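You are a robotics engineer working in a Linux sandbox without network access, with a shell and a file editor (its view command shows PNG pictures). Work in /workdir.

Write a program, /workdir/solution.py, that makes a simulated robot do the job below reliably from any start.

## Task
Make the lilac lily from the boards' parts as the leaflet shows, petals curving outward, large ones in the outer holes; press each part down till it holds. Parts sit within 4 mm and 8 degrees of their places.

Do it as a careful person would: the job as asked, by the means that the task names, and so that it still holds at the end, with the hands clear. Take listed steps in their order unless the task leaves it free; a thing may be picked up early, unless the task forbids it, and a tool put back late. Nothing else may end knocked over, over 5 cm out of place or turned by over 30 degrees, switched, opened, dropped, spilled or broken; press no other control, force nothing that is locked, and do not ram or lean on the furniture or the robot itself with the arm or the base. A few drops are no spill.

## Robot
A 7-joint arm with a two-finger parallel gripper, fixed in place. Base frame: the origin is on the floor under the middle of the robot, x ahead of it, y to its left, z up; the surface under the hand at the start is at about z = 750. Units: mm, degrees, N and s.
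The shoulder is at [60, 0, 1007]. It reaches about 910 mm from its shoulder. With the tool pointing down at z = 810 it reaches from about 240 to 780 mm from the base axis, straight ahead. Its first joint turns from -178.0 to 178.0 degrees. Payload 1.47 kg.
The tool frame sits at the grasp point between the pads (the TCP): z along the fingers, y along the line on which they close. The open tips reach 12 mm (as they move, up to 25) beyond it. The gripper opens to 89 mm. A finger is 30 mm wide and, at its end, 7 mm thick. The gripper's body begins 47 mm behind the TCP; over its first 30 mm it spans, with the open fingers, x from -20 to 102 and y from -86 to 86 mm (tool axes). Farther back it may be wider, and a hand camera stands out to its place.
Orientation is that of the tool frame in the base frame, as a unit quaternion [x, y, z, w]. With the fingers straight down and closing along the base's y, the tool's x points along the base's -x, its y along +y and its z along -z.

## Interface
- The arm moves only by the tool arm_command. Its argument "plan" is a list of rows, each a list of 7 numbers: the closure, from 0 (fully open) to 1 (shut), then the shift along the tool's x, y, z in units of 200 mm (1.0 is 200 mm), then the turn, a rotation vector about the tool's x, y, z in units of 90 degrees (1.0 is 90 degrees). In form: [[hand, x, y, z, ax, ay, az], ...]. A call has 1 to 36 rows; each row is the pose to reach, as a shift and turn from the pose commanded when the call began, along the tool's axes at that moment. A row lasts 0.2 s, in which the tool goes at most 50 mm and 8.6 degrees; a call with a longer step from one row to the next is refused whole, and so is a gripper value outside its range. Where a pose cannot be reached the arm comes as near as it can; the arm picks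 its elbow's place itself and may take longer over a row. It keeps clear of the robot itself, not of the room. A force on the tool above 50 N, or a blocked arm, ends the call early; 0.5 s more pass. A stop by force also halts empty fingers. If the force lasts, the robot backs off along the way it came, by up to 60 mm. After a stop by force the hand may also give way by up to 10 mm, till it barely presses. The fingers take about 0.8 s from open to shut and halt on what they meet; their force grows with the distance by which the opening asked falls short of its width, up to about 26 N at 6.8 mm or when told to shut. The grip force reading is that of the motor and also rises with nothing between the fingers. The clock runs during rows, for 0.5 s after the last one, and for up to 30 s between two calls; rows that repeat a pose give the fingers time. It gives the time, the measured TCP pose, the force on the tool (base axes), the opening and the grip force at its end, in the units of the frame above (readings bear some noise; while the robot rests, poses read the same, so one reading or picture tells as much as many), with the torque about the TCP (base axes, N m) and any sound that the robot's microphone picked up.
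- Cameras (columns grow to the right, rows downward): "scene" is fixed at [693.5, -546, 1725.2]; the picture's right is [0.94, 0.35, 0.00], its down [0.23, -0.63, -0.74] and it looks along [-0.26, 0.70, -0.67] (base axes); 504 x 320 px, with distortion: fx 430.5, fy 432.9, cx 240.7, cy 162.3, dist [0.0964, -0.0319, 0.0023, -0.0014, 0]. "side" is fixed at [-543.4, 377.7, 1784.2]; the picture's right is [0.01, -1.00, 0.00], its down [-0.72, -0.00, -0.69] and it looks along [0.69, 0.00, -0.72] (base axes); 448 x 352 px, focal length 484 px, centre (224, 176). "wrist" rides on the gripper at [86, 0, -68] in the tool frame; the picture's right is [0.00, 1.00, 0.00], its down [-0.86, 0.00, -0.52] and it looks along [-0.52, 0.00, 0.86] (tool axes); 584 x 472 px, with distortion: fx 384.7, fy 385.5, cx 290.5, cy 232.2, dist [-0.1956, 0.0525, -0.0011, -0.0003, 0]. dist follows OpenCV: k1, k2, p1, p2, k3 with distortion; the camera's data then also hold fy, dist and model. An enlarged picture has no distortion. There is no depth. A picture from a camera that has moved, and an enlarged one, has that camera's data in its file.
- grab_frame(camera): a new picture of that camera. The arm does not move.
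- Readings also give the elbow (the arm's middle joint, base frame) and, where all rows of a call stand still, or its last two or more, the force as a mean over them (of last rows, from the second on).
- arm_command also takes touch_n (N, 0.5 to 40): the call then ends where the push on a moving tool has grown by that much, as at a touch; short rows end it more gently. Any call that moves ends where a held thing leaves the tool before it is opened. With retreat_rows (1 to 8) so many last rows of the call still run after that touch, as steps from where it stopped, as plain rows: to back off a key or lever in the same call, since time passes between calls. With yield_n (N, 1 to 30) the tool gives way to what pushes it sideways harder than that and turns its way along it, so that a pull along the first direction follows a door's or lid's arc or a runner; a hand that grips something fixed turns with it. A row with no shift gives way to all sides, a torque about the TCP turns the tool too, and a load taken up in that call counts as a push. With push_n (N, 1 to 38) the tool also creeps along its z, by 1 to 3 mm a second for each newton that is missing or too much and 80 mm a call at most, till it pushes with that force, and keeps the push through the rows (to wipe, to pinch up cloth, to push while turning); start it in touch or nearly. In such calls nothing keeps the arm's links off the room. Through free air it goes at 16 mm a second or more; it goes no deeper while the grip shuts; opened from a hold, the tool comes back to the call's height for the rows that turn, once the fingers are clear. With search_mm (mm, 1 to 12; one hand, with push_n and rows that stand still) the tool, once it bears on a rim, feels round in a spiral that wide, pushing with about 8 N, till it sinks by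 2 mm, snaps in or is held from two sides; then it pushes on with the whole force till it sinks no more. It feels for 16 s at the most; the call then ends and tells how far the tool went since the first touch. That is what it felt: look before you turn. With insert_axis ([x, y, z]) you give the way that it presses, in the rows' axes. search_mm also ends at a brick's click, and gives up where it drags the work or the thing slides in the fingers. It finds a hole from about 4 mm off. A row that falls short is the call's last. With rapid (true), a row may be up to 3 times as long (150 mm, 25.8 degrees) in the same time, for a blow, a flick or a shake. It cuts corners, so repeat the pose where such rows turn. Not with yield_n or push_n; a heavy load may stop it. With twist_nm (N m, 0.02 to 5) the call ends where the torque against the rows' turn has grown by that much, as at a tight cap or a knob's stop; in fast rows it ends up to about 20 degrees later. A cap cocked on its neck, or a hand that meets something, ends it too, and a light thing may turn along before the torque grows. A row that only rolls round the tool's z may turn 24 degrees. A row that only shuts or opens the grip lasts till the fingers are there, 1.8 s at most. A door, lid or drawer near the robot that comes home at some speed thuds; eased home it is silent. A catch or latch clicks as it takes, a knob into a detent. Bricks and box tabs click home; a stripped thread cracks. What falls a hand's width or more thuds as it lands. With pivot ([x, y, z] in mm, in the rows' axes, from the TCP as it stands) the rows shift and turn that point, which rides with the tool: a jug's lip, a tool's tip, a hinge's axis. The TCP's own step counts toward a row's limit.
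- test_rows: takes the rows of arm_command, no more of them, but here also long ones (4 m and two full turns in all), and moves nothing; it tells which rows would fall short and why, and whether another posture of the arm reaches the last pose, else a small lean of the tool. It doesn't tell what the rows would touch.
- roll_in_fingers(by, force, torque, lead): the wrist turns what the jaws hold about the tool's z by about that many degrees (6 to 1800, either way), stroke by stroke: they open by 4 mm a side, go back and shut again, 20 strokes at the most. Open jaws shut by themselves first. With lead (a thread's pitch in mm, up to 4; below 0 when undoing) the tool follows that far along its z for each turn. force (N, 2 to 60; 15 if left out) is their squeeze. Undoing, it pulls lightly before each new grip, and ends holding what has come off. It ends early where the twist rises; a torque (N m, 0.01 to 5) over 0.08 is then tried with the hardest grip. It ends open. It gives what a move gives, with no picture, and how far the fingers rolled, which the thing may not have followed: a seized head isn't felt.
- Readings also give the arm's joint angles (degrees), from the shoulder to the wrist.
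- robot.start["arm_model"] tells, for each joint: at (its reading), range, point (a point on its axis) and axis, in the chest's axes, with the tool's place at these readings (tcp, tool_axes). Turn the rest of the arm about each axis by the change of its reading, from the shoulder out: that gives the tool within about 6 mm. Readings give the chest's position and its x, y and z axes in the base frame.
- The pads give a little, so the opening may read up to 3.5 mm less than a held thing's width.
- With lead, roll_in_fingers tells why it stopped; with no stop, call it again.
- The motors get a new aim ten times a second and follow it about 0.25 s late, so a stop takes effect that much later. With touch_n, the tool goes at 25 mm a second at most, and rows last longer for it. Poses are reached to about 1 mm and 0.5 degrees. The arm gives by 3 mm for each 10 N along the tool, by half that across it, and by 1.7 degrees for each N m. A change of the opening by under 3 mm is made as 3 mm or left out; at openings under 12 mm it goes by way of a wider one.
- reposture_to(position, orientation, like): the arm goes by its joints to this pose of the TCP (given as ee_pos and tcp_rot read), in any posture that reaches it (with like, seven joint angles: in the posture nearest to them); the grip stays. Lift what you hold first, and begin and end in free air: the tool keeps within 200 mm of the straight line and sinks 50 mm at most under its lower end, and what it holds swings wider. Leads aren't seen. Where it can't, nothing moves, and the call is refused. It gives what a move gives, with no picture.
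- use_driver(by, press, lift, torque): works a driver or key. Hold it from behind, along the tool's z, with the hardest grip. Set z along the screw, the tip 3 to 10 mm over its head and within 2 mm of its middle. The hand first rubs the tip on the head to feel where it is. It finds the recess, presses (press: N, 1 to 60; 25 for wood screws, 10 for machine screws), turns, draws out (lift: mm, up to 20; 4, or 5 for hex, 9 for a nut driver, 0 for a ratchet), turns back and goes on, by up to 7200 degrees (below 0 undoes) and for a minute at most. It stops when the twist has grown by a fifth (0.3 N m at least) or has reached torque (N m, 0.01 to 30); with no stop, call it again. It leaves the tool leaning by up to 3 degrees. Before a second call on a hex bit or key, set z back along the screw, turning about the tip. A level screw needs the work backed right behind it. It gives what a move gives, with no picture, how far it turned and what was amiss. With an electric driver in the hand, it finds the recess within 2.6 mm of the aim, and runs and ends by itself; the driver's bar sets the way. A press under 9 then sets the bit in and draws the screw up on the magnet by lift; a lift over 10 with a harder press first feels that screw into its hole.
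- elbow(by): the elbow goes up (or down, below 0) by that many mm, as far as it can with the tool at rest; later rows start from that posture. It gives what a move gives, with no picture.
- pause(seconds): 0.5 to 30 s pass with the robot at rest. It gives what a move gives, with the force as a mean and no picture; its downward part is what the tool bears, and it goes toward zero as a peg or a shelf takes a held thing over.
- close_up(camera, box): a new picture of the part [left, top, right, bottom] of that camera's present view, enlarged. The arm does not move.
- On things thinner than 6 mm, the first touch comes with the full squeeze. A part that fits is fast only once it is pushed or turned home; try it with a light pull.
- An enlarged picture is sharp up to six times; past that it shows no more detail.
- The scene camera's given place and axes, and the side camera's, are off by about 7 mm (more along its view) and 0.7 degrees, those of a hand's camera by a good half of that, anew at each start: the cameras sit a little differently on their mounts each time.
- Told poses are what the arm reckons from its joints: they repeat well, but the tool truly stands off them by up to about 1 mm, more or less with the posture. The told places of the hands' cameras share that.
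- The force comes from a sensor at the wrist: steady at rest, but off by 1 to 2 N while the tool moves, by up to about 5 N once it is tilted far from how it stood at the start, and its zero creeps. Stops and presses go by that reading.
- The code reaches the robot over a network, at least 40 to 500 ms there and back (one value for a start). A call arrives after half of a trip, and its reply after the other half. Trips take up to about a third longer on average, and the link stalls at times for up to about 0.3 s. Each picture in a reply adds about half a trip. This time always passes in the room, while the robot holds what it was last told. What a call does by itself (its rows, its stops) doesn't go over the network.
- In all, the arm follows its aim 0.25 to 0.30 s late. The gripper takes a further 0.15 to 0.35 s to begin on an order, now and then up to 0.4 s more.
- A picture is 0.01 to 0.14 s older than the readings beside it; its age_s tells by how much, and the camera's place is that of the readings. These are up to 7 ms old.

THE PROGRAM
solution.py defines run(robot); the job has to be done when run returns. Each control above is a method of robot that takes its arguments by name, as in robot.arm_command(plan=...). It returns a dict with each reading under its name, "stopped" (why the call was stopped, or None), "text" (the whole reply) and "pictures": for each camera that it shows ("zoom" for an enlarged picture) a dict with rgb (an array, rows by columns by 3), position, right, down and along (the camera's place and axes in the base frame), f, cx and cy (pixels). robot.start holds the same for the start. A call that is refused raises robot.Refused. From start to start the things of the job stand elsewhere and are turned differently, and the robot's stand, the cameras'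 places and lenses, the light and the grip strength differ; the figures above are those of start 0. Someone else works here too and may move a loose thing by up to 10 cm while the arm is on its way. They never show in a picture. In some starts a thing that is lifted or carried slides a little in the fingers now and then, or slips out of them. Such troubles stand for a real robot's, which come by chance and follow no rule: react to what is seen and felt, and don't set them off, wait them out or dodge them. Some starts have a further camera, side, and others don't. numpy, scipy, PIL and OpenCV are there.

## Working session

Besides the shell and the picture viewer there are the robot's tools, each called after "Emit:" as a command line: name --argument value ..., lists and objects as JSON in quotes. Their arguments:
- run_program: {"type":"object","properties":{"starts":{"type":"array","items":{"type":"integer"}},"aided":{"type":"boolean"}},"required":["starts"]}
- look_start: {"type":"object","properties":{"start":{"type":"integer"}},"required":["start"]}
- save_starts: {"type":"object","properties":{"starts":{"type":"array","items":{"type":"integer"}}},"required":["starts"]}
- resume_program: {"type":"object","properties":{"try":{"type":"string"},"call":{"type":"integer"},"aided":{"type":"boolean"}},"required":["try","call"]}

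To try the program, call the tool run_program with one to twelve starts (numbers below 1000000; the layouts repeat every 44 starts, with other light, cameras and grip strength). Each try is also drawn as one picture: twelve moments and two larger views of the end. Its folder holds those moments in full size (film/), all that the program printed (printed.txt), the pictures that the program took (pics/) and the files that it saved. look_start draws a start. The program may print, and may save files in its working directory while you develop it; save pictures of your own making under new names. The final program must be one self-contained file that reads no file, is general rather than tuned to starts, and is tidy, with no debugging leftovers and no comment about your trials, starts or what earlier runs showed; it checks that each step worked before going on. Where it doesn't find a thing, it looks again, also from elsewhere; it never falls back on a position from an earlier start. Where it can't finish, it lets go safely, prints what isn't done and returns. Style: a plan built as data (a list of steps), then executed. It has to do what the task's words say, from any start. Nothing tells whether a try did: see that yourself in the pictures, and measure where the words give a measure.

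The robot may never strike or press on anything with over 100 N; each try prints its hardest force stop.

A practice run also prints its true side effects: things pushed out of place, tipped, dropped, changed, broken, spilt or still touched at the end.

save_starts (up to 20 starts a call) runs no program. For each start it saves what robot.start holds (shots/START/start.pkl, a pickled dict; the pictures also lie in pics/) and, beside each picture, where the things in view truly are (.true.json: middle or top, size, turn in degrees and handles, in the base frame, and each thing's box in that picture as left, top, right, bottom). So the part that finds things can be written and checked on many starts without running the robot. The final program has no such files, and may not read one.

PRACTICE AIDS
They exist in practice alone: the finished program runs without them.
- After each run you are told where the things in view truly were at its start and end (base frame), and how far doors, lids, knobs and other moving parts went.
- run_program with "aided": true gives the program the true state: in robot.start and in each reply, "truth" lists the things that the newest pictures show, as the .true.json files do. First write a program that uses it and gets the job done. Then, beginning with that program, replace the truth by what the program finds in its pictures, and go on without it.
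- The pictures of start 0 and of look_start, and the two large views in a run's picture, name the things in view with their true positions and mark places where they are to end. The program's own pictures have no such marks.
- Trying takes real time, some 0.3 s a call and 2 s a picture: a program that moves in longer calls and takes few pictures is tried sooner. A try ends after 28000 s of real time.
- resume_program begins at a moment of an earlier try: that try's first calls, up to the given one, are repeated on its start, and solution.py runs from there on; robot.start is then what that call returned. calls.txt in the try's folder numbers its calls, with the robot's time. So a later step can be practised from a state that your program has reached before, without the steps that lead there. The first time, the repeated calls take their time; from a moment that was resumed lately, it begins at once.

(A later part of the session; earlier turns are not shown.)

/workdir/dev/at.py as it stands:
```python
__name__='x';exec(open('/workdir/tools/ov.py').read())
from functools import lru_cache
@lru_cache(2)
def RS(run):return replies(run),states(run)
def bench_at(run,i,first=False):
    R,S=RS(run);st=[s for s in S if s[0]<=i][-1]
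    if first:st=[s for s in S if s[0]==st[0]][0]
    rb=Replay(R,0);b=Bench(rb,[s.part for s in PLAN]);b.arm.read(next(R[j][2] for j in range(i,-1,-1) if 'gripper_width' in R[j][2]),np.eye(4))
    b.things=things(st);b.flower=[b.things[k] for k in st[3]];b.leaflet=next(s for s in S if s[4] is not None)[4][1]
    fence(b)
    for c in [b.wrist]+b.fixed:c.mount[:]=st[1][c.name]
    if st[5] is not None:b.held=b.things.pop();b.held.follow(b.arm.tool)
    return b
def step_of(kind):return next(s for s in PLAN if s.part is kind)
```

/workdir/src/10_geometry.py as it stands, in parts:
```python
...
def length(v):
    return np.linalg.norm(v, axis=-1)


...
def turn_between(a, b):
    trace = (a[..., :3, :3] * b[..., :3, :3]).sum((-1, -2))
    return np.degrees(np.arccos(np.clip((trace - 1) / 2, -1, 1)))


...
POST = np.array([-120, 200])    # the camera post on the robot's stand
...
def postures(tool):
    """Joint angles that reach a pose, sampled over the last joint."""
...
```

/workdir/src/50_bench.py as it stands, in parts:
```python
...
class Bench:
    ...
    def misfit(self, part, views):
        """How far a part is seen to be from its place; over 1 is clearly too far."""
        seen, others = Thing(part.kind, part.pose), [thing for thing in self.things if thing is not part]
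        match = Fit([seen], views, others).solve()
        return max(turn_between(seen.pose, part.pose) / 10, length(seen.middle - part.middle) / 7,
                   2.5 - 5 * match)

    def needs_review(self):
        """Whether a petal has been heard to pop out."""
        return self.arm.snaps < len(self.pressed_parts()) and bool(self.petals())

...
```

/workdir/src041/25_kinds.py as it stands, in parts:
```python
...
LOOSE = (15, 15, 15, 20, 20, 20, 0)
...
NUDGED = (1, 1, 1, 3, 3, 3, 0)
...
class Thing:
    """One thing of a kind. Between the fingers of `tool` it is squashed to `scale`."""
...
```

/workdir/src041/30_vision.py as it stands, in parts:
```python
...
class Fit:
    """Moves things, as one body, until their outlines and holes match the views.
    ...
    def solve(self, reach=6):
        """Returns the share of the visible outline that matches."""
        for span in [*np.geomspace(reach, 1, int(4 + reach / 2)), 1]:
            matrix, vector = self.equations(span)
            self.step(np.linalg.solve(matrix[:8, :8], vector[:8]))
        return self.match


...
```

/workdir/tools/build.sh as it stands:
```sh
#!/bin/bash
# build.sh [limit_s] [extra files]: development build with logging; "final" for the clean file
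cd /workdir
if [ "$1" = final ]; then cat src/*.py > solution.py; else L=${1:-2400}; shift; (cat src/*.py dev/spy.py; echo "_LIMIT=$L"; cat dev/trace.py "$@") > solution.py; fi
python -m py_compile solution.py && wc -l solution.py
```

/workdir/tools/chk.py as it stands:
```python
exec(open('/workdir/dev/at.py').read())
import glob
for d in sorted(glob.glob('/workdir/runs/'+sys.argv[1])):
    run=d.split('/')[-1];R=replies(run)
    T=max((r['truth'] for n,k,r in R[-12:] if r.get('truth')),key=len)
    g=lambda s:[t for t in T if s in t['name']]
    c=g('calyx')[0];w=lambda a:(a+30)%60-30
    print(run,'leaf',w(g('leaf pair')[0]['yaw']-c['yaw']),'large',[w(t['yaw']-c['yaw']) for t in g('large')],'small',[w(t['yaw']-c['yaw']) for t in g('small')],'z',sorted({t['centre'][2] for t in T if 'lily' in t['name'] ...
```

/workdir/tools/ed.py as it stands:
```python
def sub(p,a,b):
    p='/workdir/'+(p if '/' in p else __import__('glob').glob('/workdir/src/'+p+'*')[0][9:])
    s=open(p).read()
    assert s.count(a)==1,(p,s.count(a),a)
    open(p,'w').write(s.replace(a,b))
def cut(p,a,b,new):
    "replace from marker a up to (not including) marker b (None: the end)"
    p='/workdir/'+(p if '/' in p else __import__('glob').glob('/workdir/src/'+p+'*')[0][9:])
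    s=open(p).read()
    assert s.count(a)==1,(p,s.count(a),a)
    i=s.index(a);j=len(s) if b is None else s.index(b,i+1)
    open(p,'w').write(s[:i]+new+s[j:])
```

```bash
cd /workdir && PYTHONPATH=tools python - <<'E'
from ed import *
cut('50','''        seen, others = Thing(part.kind, part.pose), [thing''','''    def needs_review''','''        others = [thing for thing in self.things if thing is not part]
        free, near = (Fit([Thing(part.kind, part.pose)], views, others, way) for way in (LOOSE, NUDGED))
        seen, = (free if free.solve() > near.solve(3) + 0.05 else near).things
        return max(turn_between(seen.pose, part.pose) / 10, length(seen.middle - part.middle) / 7,
                   2.5 - 5 * free.match)

''')
E
timeout 550 python dev/misfit.py 'x041_start[91][28]*'
tools/build.sh 3000
```

```text
041_start181 0.74/216/ 4/1=0.33  0.69/252/ 1/0=0.08  0.72/214/ 1/2=0.24  0.52/ 59/ 3/2=0.15  0.71/ 81/ 3/2=0.29  0.80/ 96/ 4/3=0.15
     quick   0.84/163/ 2/2=0.22  0.59/178/ 1/1=0.17  0.90/164/ 1/1=0.19  0.77/ 67/ 2/1=0.14  0.66/ 59/ 3/1=0.17  0.82/ 93/ 2/1=0.14
041_start186 0.78/270/ 0/0=0.06  0.79/239/ 2/1=0.17  0.91/221/ 1/0=0.06  0.64/ 74/ 1/1=0.10  0.73/ 97/ 1/1=0.11  0.72/ 87/ 2/1=0.14
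     quick   0.70/150/ 1/1=0.09  0.85/187/ 1/1=0.14  0.43/ 88/ 1/1=0.33  0.58/ 51/ 4/3=0.11  0.64/ 64/ 0/1=0.09  0.77/ 44/ 4/2=0.19
041_start92  0.84/298/ 0/1=0.14  0.89/202/ 1/1=0.10  0.73/269/ 1/0=0.09  0.91/ 98/ 9/6=0.16  0.67/ 71/ 1/1=0.08  0.86/133/ 1/1=0.11
     quick   0.82/185/ 1/1=0.08  0.89/212/ 1/1=0.16  0.83/180/ 1/1=0.14  0.61/ 83/ 0/1=0.10  0.64/ 65/ 0/1=0.09  0.77/ 70/ 1/0=0.14
2229 solution.py
```

Emit:
run_program --starts '[116,100,111,222,225,234,242,248,249,236,237,239]' --aided true

```text
start 116: the program ran to its end; ended at 818 s after 696 calls; force stops 0; side effects: none; picture: runs/042_start116/film.png
truly, at the start (base frame, mm): iron stem holder middle [452.0, 337.0, 775.0], turned -40.0 degrees; green leaf pair middle [651.0, 123.0, 770.0], turned -105.0 degrees; large lily petal middle [115.0, 546.0, 757.0], turned 133.0 degrees; large lily petal middle [233.0, 454.0, 796.0], turned -41.0 degrees; large lily petal middle [310.0, 196.0, 757.0], turned 45.0 degrees; small lily petal middle [138.0, 340.0, 757.0], turned 14.0 degrees; small lily petal middle [177.0, 404.0, 761.0], turned 54.0 degrees; small lily petal middle [287.0, 334.0, 757.0], turned 4.0 degrees; taped lily stem middle [541.0, 143.0, 828.0], turned -28.0 degrees; green lily calyx middle [546.0, 59.0, 777.0], turned -117.0 degrees; white lily stamen bunch middle [645.0, 4.0, 811.0], turned -28.0 degrees; petal board middle [202.0, 417.0, 763.0], turned -41.0 degrees; green floral tape roll middle [152.0, 711.0, 756.0], turned -45.0 degrees; spare glue stick middle [39.0, 774.0, 753.0], turned -41.0 degrees
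truly, at the end (base frame, mm): iron stem holder middle [452.0, 337.0, 775.0], turned -40.0 degrees; green leaf pair middle [452.0, 337.0, 857.0], turned -109.0 degrees; large lily petal middle [443.0, 385.0, 955.0], turned 11.0 degrees; large lily petal middle [499.0, 322.0, 955.0], turned -107.0 degrees; large lily petal middle [415.0, 306.0, 955.0], turned 130.0 degrees; small lily petal middle [458.0, 310.0, 961.0], turned -169.0 degrees; small lily petal middle [473.0, 355.0, 961.0], turned -47.0 degrees; small lily petal middle [427.0, 346.0, 961.0], turned 72.0 degrees; taped lily stem middle [452.0, 337.0, 840.0], turned -34.0 degrees; green lily calyx middle [452.0, 337.0, 915.0], turned -109.0 degrees; white lily stamen bunch middle [452.0, 337.0, 970.0], turned -23.0 degrees; lily leaflet middle [577.0, 584.0, 926.0], turned -47.0 degrees; petal board middle [200.0, 411.0, 763.0], turned -39.0 degrees
truly, parts that move: glue gun trigger turns from 0 (shut) to 22 (open) degrees: -0 at the start, -0 to -0 on the way, -0 at the end
496 578s small petal: the fingers met something
513 603s small petal: the fingers met something
530 629s small petal: the fingers met something
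547 657s small petal: the fingers met something
692 818s The lily is complete.

start 100: the program ran to its end; ended at 1371 s after 1045 calls; force stops 0; side effects: none; picture: runs/042_start100/film.png
truly, at the start (base frame, mm): iron stem holder middle [469.0, 422.0, 775.0], turned -50.0 degrees; green leaf pair middle [794.0, 195.0, 762.0], turned -82.0 degrees; large lily petal middle [164.0, 526.0, 754.0], turned 60.0 degrees; large lily petal middle [259.0, 693.0, 757.0], turned 100.0 degrees; large lily petal middle [304.0, 648.0, 760.0], turned -157.0 degrees; small lily petal middle [305.0, 536.0, 767.0], turned -78.0 degrees; small lily petal middle [211.0, 498.0, 753.0], turned -137.0 degrees; small lily petal middle [305.0, 416.0, 757.0], turned 135.0 degrees; taped lily stem middle [553.0, 282.0, 828.0], turned -21.0 degrees; green lily calyx middle [719.0, 39.0, 769.0], turned -169.0 degrees; white lily stamen bunch middle [673.0, 157.0, 811.0], turned -21.0 degrees; stem board middle [622.0, 220.0, 768.0], turned -21.0 degrees
truly, at the end (base frame, mm): iron stem holder middle [470.0, 422.0, 775.0], turned -50.0 degrees; green leaf pair middle [470.0, 422.0, 857.0], turned -133.0 degrees; large lily petal middle [458.0, 374.0, 955.0], turned 167.0 degrees; large lily petal middle [516.0, 436.0, 955.0], turned -74.0 degrees; large lily petal middle [434.0, 455.0, 955.0], turned 48.0 degrees; small lily petal middle [489.0, 403.0, 961.0], turned -135.0 degrees; small lily petal middle [444.0, 414.0, 961.0], turned 107.0 degrees; small lily petal middle [475.0, 448.0, 961.0], turned -11.0 degrees; taped lily stem middle [470.0, 422.0, 840.0], turned -15.0 degrees; green lily calyx middle [470.0, 422.0, 915.0], turned 167.0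 degrees; white lily stamen bunch middle [470.0, 422.0, 970.0], turned 92.0 degrees; stem board middle [622.0, 217.0, 768.0], turned -20.0 degrees
71 130s making room: it was not where it had been seen
277 390s large petal: it has turned in the fingers
285 397s large petal: it has turned in the fingers
473 622s large petal: it was not where it had been seen
735 958s small petal: it did not find the hole
815 1056s small petal: it was not where it had been seen
932 1215s stamen bunch: it did not find the hole
958 1258s stamen bunch: it did not snap in
972 1274s stamen bunch: it did not find the hole
1043 1371s The lily is complete.

start 111: the program ran to its end; ended at 1125 s after 876 calls; force stops 0; side effects: none; picture: runs/042_start111/film.png
truly, at the start (base frame, mm): iron stem holder middle [429.0, -143.0, 775.0], turned 35.0 degrees; green leaf pair middle [463.0, -503.0, 760.0], turned -9.0 degrees; large lily petal middle [233.0, 183.0, 757.0], turned 167.0 degrees; large lily petal middle [424.0, 194.0, 763.0], turned -1.0 degrees; large lily petal middle [414.0, 31.0, 760.0], turned 29.0 degrees; small lily petal middle [260.0, 285.0, 753.0], turned -151.0 degrees; small lily petal middle [391.0, 64.0, 778.0], turned -99.0 degrees; small lily petal middle [267.0, 25.0, 759.0], turned -94.0 degrees; taped lily stem middle [422.0, -279.0, 828.0], turned -83.0 degrees; green lily calyx middle [291.0, -334.0, 769.0], turned -81.0 degrees; white lily stamen bunch middle [367.0, -443.0, 811.0], turned -83.0 degrees; petal board middle [365.0, 118.0, 763.0], turned -86.0 degrees; lily leaflet middle [705.0, -2.0, 926.0], turned -88.0 degrees
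truly, at the end (base frame, mm): iron stem holder middle [429.0, -144.0, 775.0], turned 35.0 degrees; green leaf pair middle [430.0, -144.0, 857.0], turned 123.0 degrees; large lily petal middle [471.0, -118.0, 955.0], turned -59.0 degrees; large lily petal middle [430.0, -192.0, 955.0], turned -179.0 degrees; large lily petal middle [387.0, -120.0, 955.0], turned 61.0 degrees; small lily petal middle [428.0, -116.0, 961.0], turned 4.0 degrees; small lily petal middle [406.0, -157.0, 961.0], turned 120.0 degrees; small lily petal middle [453.0, -157.0, 961.0], turned -119.0 degrees; taped lily stem middle [429.0, -144.0, 840.0], turned -82.0 degrees; green lily calyx middle [429.0, -144.0, 915.0], turned -179.0 degrees; white lily stamen bunch middle [429.0, -144.0, 970.0], turned -25.0 degrees; lily leaflet middle [705.0, -2.0, 926.0], turned -88.0 degrees; stem board middle [398.0, -368.0, 768.0], turned -83.0 degrees; lilac pipe cleaner middle [762.0, -214.0, 778.0]; lilac pipe cleaner middle [766.0, -209.0, 774.0]; lilac pipe cleaner middle [771.0, -222.0, 777.0]
truly, parts that move: glue gun trigger turns from 0 (shut) to 22 (open) degrees: -0 at the start, -0 to -0 on the way, -0 at the end; glue gun switch turns from -12 (shut) to 12 (open) degrees: 12 at the start, 12 to 12 on the way, 12 at the end
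212 301s calyx: it is not in the fingers
875 1125s The lily is complete.

start 222: the program ran to its end; ended at 1313 s after 875 calls; force stops 0; side effects: none; picture: runs/042_start222/film.png
truly, at the start (base frame, mm): iron stem holder middle [452.0, 334.0, 775.0], turned 82.0 degrees; green leaf pair middle [636.0, 104.0, 770.0], turned 79.0 degrees; large lily petal middle [202.0, 473.0, 765.0], turned 68.0 degrees; large lily petal middle [277.0, 488.0, 760.0], turned -143.0 degrees; large lily petal middle [317.0, 417.0, 766.0], turned 4.0 degrees; small lily petal middle [212.0, 303.0, 753.0], turned 59.0 degrees; small lily petal middle [127.0, 392.0, 757.0], turned -171.0 degrees; small lily petal middle [280.0, 289.0, 753.0], turned -70.0 degrees; taped lily stem middle [513.0, 201.0, 828.0], turned -48.0 degrees; green lily calyx middle [457.0, 150.0, 777.0], turned -155.0 degrees; white lily stamen bunch middle [562.0, 35.0, 811.0], turned -48.0 degrees; stem board middle [546.0, 114.0, 768.0], turned -48.0 degrees
truly, at the end (base frame, mm): iron stem holder middle [452.0, 335.0, 775.0], turned 82.0 degrees; green leaf pair middle [452.0, 335.0, 857.0], turned 75.0 degrees; large lily petal middle [487.0, 369.0, 955.0], turned -45.0 degrees; large lily petal middle [405.0, 346.0, 955.0], turned 76.0 degrees; large lily petal middle [465.0, 287.0, 955.0], turned -165.0 degrees; small lily petal middle [433.0, 316.0, 961.0], turned 133.0 degrees; small lily petal middle [479.0, 328.0, 961.0], turned -105.0 degrees; small lily petal middle [445.0, 361.0, 961.0], turned 17.0 degrees; taped lily stem middle [452.0, 335.0, 840.0], turned -40.0 degrees; green lily calyx middle [452.0, 335.0, 915.0], turned -165.0 degrees; white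 lily stamen bunch middle [452.0, 335.0, 970.0], turned -50.0 degrees; petal board middle [222.0, 418.0, 763.0], turned -36.0 degrees; lily leaflet middle [552.0, 629.0, 926.0], turned -44.0 degrees
truly, parts that move: glue gun trigger turns from 0 (shut) to 22 (open) degrees: -0 at the start, -0 to -0 on the way, -0 at the end
368 567s large petal: the arm was stopped on its way
677 1020s small petal: it is not in the fingers
702 1064s small petal: it is not in the fingers
866 1313s The lily is complete.

start 225: the program ran to its end; ended at 700 s after 626 calls; force stops 0; side effects: none; picture: runs/042_start225/film.png
truly, at the start (base frame, mm): iron stem holder middle [538.0, 346.0, 775.0], turned -29.0 degrees; green leaf pair middle [716.0, -15.0, 762.0], turned 34.0 degrees; large lily petal middle [245.0, 545.0, 759.0], turned -66.0 degrees; large lily petal middle [285.0, 461.0, 796.0], turned -52.0 degrees; large lily petal middle [355.0, 419.0, 760.0], turned -148.0 degrees; small lily petal middle [139.0, 564.0, 753.0], turned 159.0 degrees; small lily petal middle [234.0, 379.0, 768.0], turned 174.0 degrees; small lily petal middle [283.0, 343.0, 760.0], turned 27.0 degrees; taped lily stem middle [597.0, 209.0, 828.0], turned -51.0 degrees; green lily calyx middle [677.0, 171.0, 777.0], turned 107.0 degrees; white lily stamen bunch middle [637.0, 40.0, 811.0], turned -51.0 degrees; petal board middle [247.0, 431.0, 763.0], turned -51.0 degrees
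truly, at the end (base frame, mm): iron stem holder middle [538.0, 347.0, 775.0], turned -29.0 degrees; green leaf pair middle [539.0, 347.0, 857.0], turned 46.0 degrees; large lily petal middle [550.0, 394.0, 955.0], turned -13.0 degrees; large lily petal middle [575.0, 314.0, 955.0], turned -131.0 degrees; large lily petal middle [492.0, 332.0, 955.0], turned 107.0 degrees; small lily petal middle [518.0, 365.0, 961.0], turned 47.0 degrees; small lily petal middle [564.0, 354.0, 961.0], turned -73.0 degrees; small lily petal middle [532.0, 320.0, 961.0], turned 167.0 degrees; taped lily stem middle [538.0, 347.0, 840.0], turned -52.0 degrees; green lily calyx middle [538.0, 347.0, 915.0], turned 107.0 degrees; white lily stamen bunch middle [538.0, 347.0, 970.0], turned -44.0 degrees; stem board middle [624.0, 120.0, 768.0], turned -51.0 degrees
truly, parts that move: glue gun trigger turns from 0 (shut) to 22 (open) degrees: -0 at the start, -0 to -0 on the way, -0 at the end
620 700s The lily is complete.

start 234: the program ran to its end; ended at 674 s after 634 calls; force stops 0; side effects: none; picture: runs/042_start234/film.png
truly, at the start (base frame, mm): iron stem holder middle [484.0, 394.0, 775.0], turned -148.0 degrees; green leaf pair middle [487.0, 141.0, 762.0], turned -24.0 degrees; large lily petal middle [195.0, 636.0, 757.0], turned 111.0 degrees; large lily petal middle [106.0, 452.0, 761.0], turned -166.0 degrees; large lily petal middle [358.0, 498.0, 757.0], turned 85.0 degrees; small lily petal middle [242.0, 535.0, 760.0], turned -156.0 degrees; small lily petal middle [320.0, 359.0, 753.0], turned 4.0 degrees; small lily petal middle [185.0, 438.0, 767.0], turned 123.0 degrees; taped lily stem middle [580.0, 294.0, 828.0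], turned -31.0 degrees; green lily calyx middle [684.0, 205.0, 777.0], turned 64.0 degrees; white lily stamen bunch middle [676.0, 150.0, 811.0], turned -31.0 degrees; petal board middle [208.0, 477.0, 763.0], turned -45.0 degrees
truly, at the end (base frame, mm): iron stem holder middle [484.0, 394.0, 775.0], turned -148.0 degrees; green leaf pair middle [484.0, 394.0, 857.0], turned -31.0 degrees; large lily petal middle [510.0, 435.0, 955.0], turned -31.0 degrees; large lily petal middle [508.0, 351.0, 955.0], turned -151.0 degrees; large lily petal middle [436.0, 395.0, 955.0], turned 88.0 degrees; small lily petal middle [470.0, 371.0, 961.0], turned 149.0 degrees; small lily petal middle [512.0, 393.0, 961.0], turned -93.0 degrees; small lily petal middle [472.0, 418.0, 961.0], turned 28.0 degrees; taped lily stem middle [484.0, 394.0, 840.0], turned -35.0 degrees; green lily calyx middle [484.0, 394.0, 915.0], turned 88.0 degrees; white lily stamen bunch middle [484.0, 394.0, 970.0], turned -29.0 degrees; lily leaflet middle [564.0, 614.0, 926.0], turned -43.0 degrees; stem board middle [636.0, 221.0, 768.0], turned -31.0 degrees
356 395s small petal: the arm was stopped on its way
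381 421s small petal: it is not in the fingers
631 674s The lily is complete.

start 242: the program ran to its end; ended at 1010 s after 791 calls; force stops 0; side effects: none; picture: runs/042_start242/film.png
truly, at the start (base frame, mm): iron stem holder middle [548.0, 371.0, 775.0], turned -127.0 degrees; green leaf pair middle [649.0, 259.0, 762.0], turned 34.0 degrees; large lily petal middle [287.0, 555.0, 761.0], turned 60.0 degrees; large lily petal middle [360.0, 481.0, 767.0], turned 1.0 degrees; large lily petal middle [384.0, 336.0, 764.0], turned 45.0 degrees; small lily petal middle [193.0, 503.0, 757.0], turned 105.0 degrees; small lily petal middle [295.0, 423.0, 802.0], turned -45.0 degrees; small lily petal middle [299.0, 330.0, 753.0], turned -150.0 degrees; taped lily stem middle [686.0, 160.0, 828.0], turned -29.0 degrees; green lily calyx middle [672.0, 61.0, 777.0], turned 27.0 degrees; white lily stamen bunch middle [786.0, 19.0, 811.0], turned -29.0 degrees; petal board middle [314.0, 442.0, 763.0], turned -45.0 degrees
truly, at the end (base frame, mm): iron stem holder middle [548.0, 371.0, 775.0], turned -127.0 degrees; green leaf pair middle [548.0, 371.0, 857.0], turned 39.0 degrees; large lily petal middle [531.0, 325.0, 955.0], turned 160.0 degrees; large lily petal middle [596.0, 377.0, 955.0], turned -84.0 degrees; large lily petal middle [520.0, 410.0, 955.0], turned 34.0 degrees; small lily petal middle [564.0, 349.0, 961.0], turned -147.0 degrees; small lily petal middle [558.0, 396.0, 961.0], turned -23.0 degrees; small lily petal middle [521.0, 368.0, 961.0], turned 95.0 degrees; taped lily stem middle [548.0, 371.0, 840.0], turned -13.0 degrees; green lily calyx middle [548.0, 371.0, 915.0], turned 39.0 degrees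; white lily stamen bunch middle [548.0, 371.0, 970.0], turned 1.0 degrees
truly, parts that move: glue gun trigger turns from 0 (shut) to 22 (open) degrees: -0 at the start, -0 to -0 on the way, -0 at the end
391 508s large petal: it did not find the hole
782 1010s The lily is complete.

start 248: the program ran to its end; ended at 1068 s after 742 calls; force stops 0; side effects: none; picture: runs/042_start248/film.png
truly, at the start (base frame, mm): iron stem holder middle [452.0, 337.0, 775.0], turned -40.0 degrees; green leaf pair middle [651.0, 123.0, 770.0], turned -105.0 degrees; large lily petal middle [115.0, 546.0, 757.0], turned 133.0 degrees; large lily petal middle [233.0, 454.0, 796.0], turned -41.0 degrees; large lily petal middle [310.0, 196.0, 757.0], turned 45.0 degrees; small lily petal middle [138.0, 340.0, 757.0], turned 14.0 degrees; small lily petal middle [177.0, 404.0, 761.0], turned 54.0 degrees; small lily petal middle [287.0, 334.0, 757.0], turned 4.0 degrees; taped lily stem middle [541.0, 143.0, 828.0], turned -28.0 degrees; green lily calyx middle [546.0, 59.0, 777.0], turned -117.0 degrees; white lily stamen bunch middle [645.0, 4.0, 811.0], turned -28.0 degrees; stem board middle [602.0, 73.0, 768.0], turned -28.0 degrees
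truly, at the end (base frame, mm): iron stem holder middle [452.0, 337.0, 775.0], turned -40.0 degrees; green leaf pair middle [452.0, 337.0, 857.0], turned -93.0 degrees; large lily petal middle [430.0, 380.0, 955.0], turned 28.0 degrees; large lily petal middle [501.0, 334.0, 955.0], turned -94.0 degrees; large lily petal middle [425.0, 297.0, 955.0], turned 145.0 degrees; small lily petal middle [425.0, 339.0, 961.0], turned 87.0 degrees; small lily petal middle [465.0, 313.0, 961.0], turned -154.0 degrees; small lily petal middle [468.0, 359.0, 961.0], turned -35.0 degrees; taped lily stem middle [452.0, 337.0, 840.0], turned -30.0 degrees; green lily calyx middle [452.0, 337.0, 915.0], turned -93.0 degrees; white lily stamen bunch middle [452.0, 337.0, 970.0], turned -22.0 degrees; lily leaflet middle [577.0, 584.0, 926.0], turned -47.0 degrees
truly, parts that move: glue gun trigger turns from 0 (shut) to 22 (open) degrees: -0 at the start, -0 to -0 on the way, -0 at the end
503 729s small petal: the fingers met something
555 809s small petal: it did not find the hole
602 878s small petal: it has turned in the fingers
738 1068s The lily is complete.

start 249: the program ran to its end; ended at 899 s after 835 calls; force stops 0; side effects: none; picture: runs/042_start249/film.png
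truly, at the start (base frame, mm): iron stem holder middle [428.0, 377.0, 775.0], turned -39.0 degrees; green leaf pair middle [624.0, 149.0, 762.0], turned 104.0 degrees; large lily petal middle [21.0, 445.0, 755.0], turned 4.0 degrees; large lily petal middle [197.0, 455.0, 796.0], turned -50.0 degrees; large lily petal middle [300.0, 365.0, 757.0], turned -29.0 degrees; small lily petal middle [194.0, 525.0, 757.0], turned 133.0 degrees; small lily petal middle [131.0, 572.0, 753.0], turned -83.0 degrees; small lily petal middle [69.0, 385.0, 757.0], turned 12.0 degrees; taped lily stem middle [438.0, 208.0, 828.0], turned -41.0 degrees; green lily calyx middle [544.0, 272.0, 769.0], turned 109.0 degrees; white lily stamen bunch middle [508.0, 50.0, 811.0], turned -41.0 degrees; petal board middle [160.0, 425.0, 763.0], turned -50.0 degrees; lily leaflet middle [529.0, 587.0, 926.0], turned -46.0 degrees
truly, at the end (base frame, mm): iron stem holder middle [428.0, 377.0, 775.0], turned -39.0 degrees; green leaf pair middle [428.0, 377.0, 857.0], turned 105.0 degrees; large lily petal middle [440.0, 424.0, 955.0], turned -14.0 degrees; large lily petal middle [463.0, 343.0, 955.0], turned -133.0 degrees; large lily petal middle [381.0, 364.0, 955.0], turned 106.0 degrees; small lily petal middle [409.0, 396.0, 961.0], turned 45.0 degrees; small lily petal middle [454.0, 384.0, 961.0], turned -74.0 degrees; small lily petal middle [421.0, 351.0, 961.0], turned 164.0 degrees; taped lily stem middle [428.0, 377.0, 840.0], turned -41.0 degrees; green lily calyx middle [428.0, 377.0, 915.0], turned 105.0 degrees; white lily stamen bunch middle [428.0, 377.0, 970.0], turned 31.0 degrees; stem board middle [481.0, 127.0, 768.0], turned -41.0 degrees; lily leaflet middle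 [529.0, 587.0, 926.0], turned -46.0 degrees
truly, parts that move: glue gun switch turns from -12 (shut) to 12 (open) degrees: 12 at the start, 12 to 12 on the way, 12 at the end
396 445s small petal: it was not where it had been seen
573 642s small petal: it is not in the fingers
677 749s small petal: the fingers met something
694 769s small petal: the fingers met something
732 810s small petal: the arm was stopped on its way
823 899s The lily is complete.

start 236: the program ran to its end; ended at 862 s after 772 calls; force stops 0; side effects: none; picture: runs/042_start236/film.png
truly, at the start (base frame, mm): iron stem holder middle [508.0, 300.0, 775.0], turned 45.0 degrees; green leaf pair middle [744.0, 105.0, 770.0], turned 85.0 degrees; large lily petal middle [316.0, 421.0, 777.0], turned -137.0 degrees; large lily petal middle [381.0, 460.0, 778.0], turned -92.0 degrees; large lily petal middle [236.0, 395.0, 754.0], turned 65.0 degrees; small lily petal middle [381.0, 350.0, 767.0], turned -147.0 degrees; small lily petal middle [276.0, 568.0, 757.0], turned -32.0 degrees; small lily petal middle [435.0, 370.0, 761.0], turned 149.0 degrees; taped lily stem middle [615.0, 232.0, 828.0], turned -53.0 degrees; green lily calyx middle [569.0, 148.0, 777.0], turned 68.0 degrees; white lily stamen bunch middle [650.0, 63.0, 811.0], turned -53.0 degrees; stem board middle [640.0, 143.0, 768.0], turned -53.0 degrees; petal board middle [338.0, 441.0, 763.0], turned -38.0 degrees
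truly, at the end (base frame, mm): iron stem holder middle [508.0, 300.0, 775.0], turned 45.0 degrees; green leaf pair middle [508.0, 300.0, 857.0], turned 92.0 degrees; large lily petal middle [532.0, 258.0, 955.0], turned -151.0 degrees; large lily petal middle [531.0, 343.0, 955.0], turned -29.0 degrees; large lily petal middle [459.0, 298.0, 955.0], turned 93.0 degrees; small lily petal middle [535.0, 301.0, 961.0], turned -89.0 degrees; small lily petal middle [495.0, 276.0, 961.0], turned 152.0 degrees; small lily petal middle [493.0, 323.0, 961.0], turned 34.0 degrees; taped lily stem middle [508.0, 300.0, 840.0], turned -54.0 degrees; green lily calyx middle [508.0, 300.0, 915.0], turned 91.0 degrees; white lily stamen bunch middle [508.0, 300.0, 970.0], turned -64.0 degrees; stem board middle [640.0, 143.0, 768.0], turned -53.0 degrees
49 68s making room: it is not in the fingers
625 691s small petal: it was not where it had been seen
772 862s The lily is complete.

start 237: the program ran to its end; ended at 935 s after 796 calls; force stops 0; side effects: none; picture: runs/042_start237/film.png
truly, at the start (base frame, mm): iron stem holder middle [451.0, -34.0, 775.0], turned -10.0 degrees; green leaf pair middle [472.0, -472.0, 770.0], turned -175.0 degrees; large lily petal middle [433.0, 265.0, 796.0], turned -90.0 degrees; large lily petal middle [446.0, 192.0, 765.0], turned -171.0 degrees; large lily petal middle [327.0, 344.0, 757.0], turned 125.0 degrees; small lily petal middle [458.0, 336.0, 753.0], turned -73.0 degrees; small lily petal middle [465.0, 94.0, 757.0], turned 66.0 degrees; small lily petal middle [320.0, 87.0, 753.0], turned -119.0 degrees; taped lily stem middle [457.0, -266.0, 828.0], turned -92.0 degrees; green lily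 calyx middle [380.0, -237.0, 777.0], turned -90.0 degrees; white lily stamen bunch middle [378.0, -419.0, 811.0], turned -92.0 degrees; stem board middle [420.0, -351.0, 768.0], turned -92.0 degrees
truly, at the end (base frame, mm): iron stem holder middle [451.0, -34.0, 775.0], turned -10.0 degrees; green leaf pair middle [451.0, -34.0, 857.0], turned 177.0 degrees; large lily petal middle [447.0, -83.0, 955.0], turned 175.0 degrees; large lily petal middle [494.0, -13.0, 955.0], turned -64.0 degrees; large lily petal middle [410.0, -7.0, 955.0], turned 56.0 degrees; small lily petal middle [427.0, -46.0, 961.0], turned 117.0 degrees; small lily petal middle [473.0, -50.0, 961.0], turned -125.0 degrees; small lily petal middle [453.0, -7.0, 961.0], turned -4.0 degrees; taped lily stem middle [451.0, -34.0, 840.0], turned -96.0 degrees; green lily calyx middle [451.0, -34.0, 915.0], turned -64.0 degrees; white lily stamen bunch middle [451.0, -34.0, 970.0], turned -24.0 degrees; lily leaflet middle [752.0, 45.0, 926.0], turned -89.0 degrees; stem board middle [420.0, -351.0, 768.0], turned -92.0 degrees
truly, parts that move: glue gun trigger turns from 0 (shut) to 22 (open) degrees: -0 at the start, -0 to -0 on the way, -0 at the end; glue gun switch turns from -12 (shut) to 12 (open) degrees: 12 at the start, 12 to 12 on the way, 12 at the end
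506 602s small petal: it has turned in the fingers
514 609s small petal: it has turned in the fingers
550 662s small petal: it was not where it had been seen
573 689s small petal: the arm was stopped on its way
787 935s The lily is complete.

start 239: the program ran to its end; ended at 901 s after 762 calls; force stops 0; side effects: none; picture: runs/042_start239/film.png
truly, at the start (base frame, mm): iron stem holder middle [392.0, -174.0, 775.0], turned 23.0 degrees; green leaf pair middle [460.0, -493.0, 770.0], turned 21.0 degrees; large lily petal middle [422.0, 202.0, 760.0], turned -90.0 degrees; large lily petal middle [383.0, 90.0, 796.0], turned -90.0 degrees; large lily petal middle [383.0, 15.0, 796.0], turned -90.0 degrees; small lily petal middle [262.0, 165.0, 761.0], turned 170.0 degrees; small lily petal middle [316.0, 226.0, 757.0], turned -152.0 degrees; small lily petal middle [247.0, 70.0, 753.0], turned 6.0 degrees; taped lily stem middle [449.0, -340.0, 828.0], turned -99.0 degrees; green lily calyx middle [281.0, -400.0, 769.0], turned -28.0 degrees; white lily stamen bunch middle [352.0, -483.0, 811.0], turned -99.0 degrees; lily leaflet middle [631.0, -64.0, 926.0], turned -91.0 degrees; petal board middle [335.0, 90.0, 763.0], turned -90.0 degrees; pink pipe cleaner flower middle [608.0, 180.0, 769.0], turned -84.0 degrees; green floral tape roll middle [510.0, 345.0, 756.0], turned -90.0 degrees
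truly, at the end (base frame, mm): iron stem holder middle [392.0, -175.0, 775.0], turned 23.0 degrees; green leaf pair middle [393.0, -175.0, 857.0], turned 28.0 degrees; large lily petal middle [344.0, -173.0, 955.0], turned 88.0 degrees; large lily petal middle [415.0, -218.0, 955.0], turned -153.0 degrees; large lily petal middle [419.0, -134.0, 955.0], turned -33.0 degrees; small lily petal middle [380.0, -150.0, 961.0], turned 28.0 degrees; small lily petal middle [419.0, -176.0, 961.0], turned -93.0 degrees; small lily petal middle [377.0, -197.0, 961.0], turned 146.0 degrees; taped lily stem middle [392.0, -175.0, 840.0], turned -104.0 degrees; green lily calyx middle [392.0, -175.0, 915.0], turned -33.0 degrees; white lily stamen bunch middle [392.0, -175.0, 970.0], turned -118.0 degrees; lily leaflet middle [631.0, -64.0, 926.0], turned -91.0 degrees; stem board middle [403.0, -421.0, 768.0], turned -99.0 degrees
truly, parts that move: glue gun trigger turns from 0 (shut) to 22 (open) degrees: -0 at the start, -0 to -0 on the way, -0 at the end
458 556s small petal: it has turned in the fingers
612 720s small petal: it has turned in the fingers
762 901s The lily is complete.
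```

```bash
cd /workdir; cp -r src src042; python tools/chk.py '042*' 2>&1 | cut -c1-200 | tail -14; for r in 222 234 249 237; do echo == $r; grep -B3 "stopped on its way" runs/042_start$r/log.txt | cut -c1-200; done
```

```text
042_start100 leaf 0.0 large [0.0, -1.0, 1.0] small [-2.0, 0.0, 2.0] z [840.0, 857.0, 915.0, 926.0, 955.0, 961.0, 970.0] tilt 0 stamen -15.0
042_start111 leaf 2.0 large [0.0, 0.0, 0.0] small [3.0, -1.0, 0.0] z [840.0, 857.0, 915.0, 926.0, 955.0, 961.0, 970.0] tilt 0 stamen -26.0
042_start116 leaf 0.0 large [0.0, 2.0, -1.0] small [0.0, 2.0, 1.0] z [840.0, 857.0, 915.0, 926.0, 955.0, 961.0, 970.0] tilt 0 stamen 26.0
042_start222 leaf 0.0 large [0.0, 1.0, 0.0] small [-2.0, 0.0, 2.0] z [840.0, 857.0, 915.0, 926.0, 955.0, 961.0, 970.0] tilt 0 stamen -5.0
042_start225 leaf -1.0 large [0.0, 2.0, 0.0] small [0.0, 0.0, 0.0] z [840.0, 857.0, 915.0, 926.0, 955.0, 961.0, 970.0] tilt 0 stamen 29.0
042_start234 leaf 1.0 large [1.0, 1.0, 0.0] small [1.0, -1.0, 0.0] z [840.0, 857.0, 915.0, 926.0, 955.0, 961.0, 970.0] tilt 0 stamen 3.0
042_start236 leaf 1.0 large [-2.0, 0.0, 2.0] small [0.0, 1.0, 3.0] z [840.0, 857.0, 915.0, 926.0, 955.0, 961.0, 970.0] tilt 0 stamen 25.0
042_start237 leaf 1.0 large [-1.0, 0.0, 0.0] small [1.0, -1.0, 0.0] z [840.0, 857.0, 915.0, 926.0, 955.0, 961.0, 970.0] tilt 0 stamen -20.0
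042_start239 leaf 1.0 large [1.0, 0.0, 0.0] small [1.0, 0.0, -1.0] z [840.0, 857.0, 915.0, 926.0, 955.0, 961.0, 970.0] tilt 0 stamen -25.0
042_start242 leaf 0.0 large [1.0, -3.0, -5.0] small [-6.0, -2.0, -4.0] z [840.0, 857.0, 915.0, 926.0, 955.0, 961.0, 970.0] tilt 0 stamen 22.0
042_start248 leaf 0.0 large [1.0, -1.0, -2.0] small [0.0, -1.0, -2.0] z [840.0, 857.0, 915.0, 926.0, 955.0, 961.0, 970.0] tilt 0 stamen 11.0
042_start249 leaf 0.0 large [1.0, 2.0, 1.0] small [0.0, 1.0, -1.0] z [840.0, 857.0, 915.0, 926.0, 955.0, 961.0, 970.0] tilt 0 stamen -14.0
== 222
 367  564.0   ! refused reposture_to it found no way there; nothing moved [ 87.4  -2.9  33.7 154.2 -67.1  65.2 -64.9] from [ 73.2   2.5  43.4 148.3 -71.6  65.1 -66.2]
 368  566.8   . rows 1 {} [ 68.5 354.7 854.6] F [ 0.1  0.1 -0.6] w 88.70 0.10   SHORT
 368  566.8   ! refused reposture_to it found no way there; nothing moved [101.7  -8.4  23.9 160.2 -62.6  65.3 -63.6] from [ 29.   19.3  92.  150.8 -78.4  82.6 -60.7]
 368  566.8 PRINT large petal: the arm was stopped on its way
== 234
 355  393.8   ! refused reposture_to it found no way there; nothing moved [116.2 -53.5  -2.7 146.7 -47.6  75.3  92.3] from [ 72.7 -17.9   2.7 115.2 -22.8  76.4   5. ]
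 356  395.4   . swing [ 92.3 -35.8   1.4 131.1 -34.2  75.   47.6] dq 44 dt 1.6 off 2 
 356  395.4   ! refused reposture_to it found no way there; nothing moved [116.2 -53.5  -2.7 146.7 -47.6  75.3  92.3] from [ 92.3 -35.8   1.4 131.1 -34.2  75.   47.6]
 356  395.4 PRINT small petal: the arm was stopped on its way
== 249
 731  808.3   ! refused reposture_to it found no way there; nothing moved [100.8  11.5  33.  131.4 -63.2 108.8 138.9] from [ 89.   24.9  42.  124.3 -70.2 110.6 143.2]
 732  810.0   . rows 2 {} [ 34.9 361.3 977.1] F [-1.3  0.6 -0.8] w 88.80 0.00   
 732  810.0   ! refused reposture_to it found no way there; nothing moved [112.5  -2.   24.  138.4 -56.2 107.1 134.6] from [ 64.5  30.2  74.7 130.  -72.  127.5 146.1]
 732  810.0 PRINT small petal: the arm was stopped on its way
== 237
 570  689.1   ! refused reposture_to it found no way there; nothing moved [ 37.8 -22.3 -16.6 138.5  97.8 -14.1 -18.4] from [ 36.9 -11.9  -2.  143.7  90.4  -1.7 -58.2]
 573  689.1     fit fit_in_hand 0.82 sc 0.48 small petal@[562.8 237.9 971.3] err[-0.5  0.1 -0.1] tilt 109/109 yaw -105/-106
 573  689.1 < check_hold [-1.7  0.1 -0.1  3.3  2.2 -4. ] 
 573  689.1 PRINT small petal: the arm was stopped on its way
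```

```bash
cd /workdir && python tools/lg.py 042_start116 478 570 | grep -v recognise | cut -c1-170
```

```text
478 fit misfit 0.70 [0 -1 0.2 -0.4 0.7 -0.3] small err[-0.8 0.2 0.3] tilt 1/0 yaw -169/-169
478 fit misfit 0.69 [0 -0.7 0.3 -0.2 0.6 -0.4] small err[-0.7 0.5 0.3] tilt 1/0 yaw -169/-169
478 < misfit 0.11 small err[-0.6 1.2 0] tilt 0/0 yaw -169/-169
478 < add_fast True [0 0 0 0 0 0] up [0 0 100]
478 < carry_out ======== small None cpu 7.6
478 < choose_pick small@[213 375 761] cost 172/19 up [-83 -51 19] hold [-26 7.9 60] z [100 0 0] w 10 open 13 tilt 2 cpu 3.8
486 r9 {touch_n: 5} [172.1 415.8 800.9] F [0.2 -0.4 1.4] w 12.80 0.10 TOUCH
487 > look_again (array([178.3, 410.9, 770]), 300)
496 < find_again board err[-1.2 1.1 0.2] tilt 0/0 yaw -41/-41
496 PRINT small: the fingers met something
496 < choose_pick small@[214 372 761] cost 203/19 up [-84 -50 20] hold [-26 7.9 60] z [100 0 0] w 10 open 13 tilt 1 cpu 3.7
503 r9 {touch_n: 5} [172.1 415.5 800.8] F [-0.1 0.1 0.8] w 12.80 0.00 TOUCH
504 > look_again (array([178.6, 410.9, 770]), 300)
513 < find_again board err[-1.2 1.1 0.2] tilt 0/0 yaw -41/-41
513 PRINT small: the fingers met something
513 < choose_pick small@[214 372 761] cost 230/19 up [-83 -51 20] hold [-26 7.9 60] z [100 0 0] w 10 open 13 tilt 1 cpu 3.7
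514 . swing [47.1 1.4 28.4 133.6 -2.3 45.6 -68.1] dq 191 dt 9.4 off 14
520 r9 {touch_n: 5} [171.9 415.4 801.1] F [0 -0.8 1.5] w 13.20 0.10 TOUCH
521 > look_again (array([178.4, 410.6, 770]), 300)
530 < find_again board err[-1.2 1.1 0.2] tilt 0/0 yaw -41/-41
530 PRINT small: the fingers met something
530 < choose_pick small@[214 372 761] cost 254/19 up [-83 -51 20] hold [-26 7.9 60] z [100 0 0] w 10 open 13 tilt 1 cpu 3.8
531 . swing [47.8 1.2 27.6 133.9 -1.9 45.1 -68.5] dq 191 dt 9.6 off 12
537 r9 {touch_n: 5} [172.1 416.2 800.2] F [-0.2 -0.3 0.5] w 12.80 0.10 TOUCH
538 > look_again (array([178.4, 410.9, 770]), 300)
547 < find_again board err[-1.2 1.1 0.2] tilt 0/0 yaw -41/-41
547 PRINT small: the fingers met something
547 < choose_pick small@[214 372 761] cost 62/35 up [-83 -50 20] hold [-26 -5.7 61] z [78 26 -56] w 7.2 open 14 tilt 25 cpu 4.9
555 r1 [176.7 413.1 799.7] F [1.1 -0.3 3.5] w 5.50 27.10
556 r3 [176.7 413.4 800.2] F [0.9 0.1 4.4] w 4.00 25.40
560 < find_again holder err[0.3 0.1 -0.2] tilt 0/0 yaw -4/-40
561 > line_up board [-210 9.5 1.2] final=False up [-83 -51 20] yaw -175
563 r4 {touch_n: 4} [44.1 561.6 792.9] F [0 -0.1 3] w 4.00 25.40
569 fit inspect 0.90 small err[-0.3 -0.1 1.2] tilt 78/78 yaw 141/141
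569 < inspect False [-2.9 6.8 -3.4 3.5 1.8 -0.8] up [-83.4 -51 20.8]
569 < choose_pick small@[92 592 753] cost 60/6 up [-83 -51 20] hold [-17 9.8 66] z [81 -18 -54] w 11 open 34 tilt 32
```

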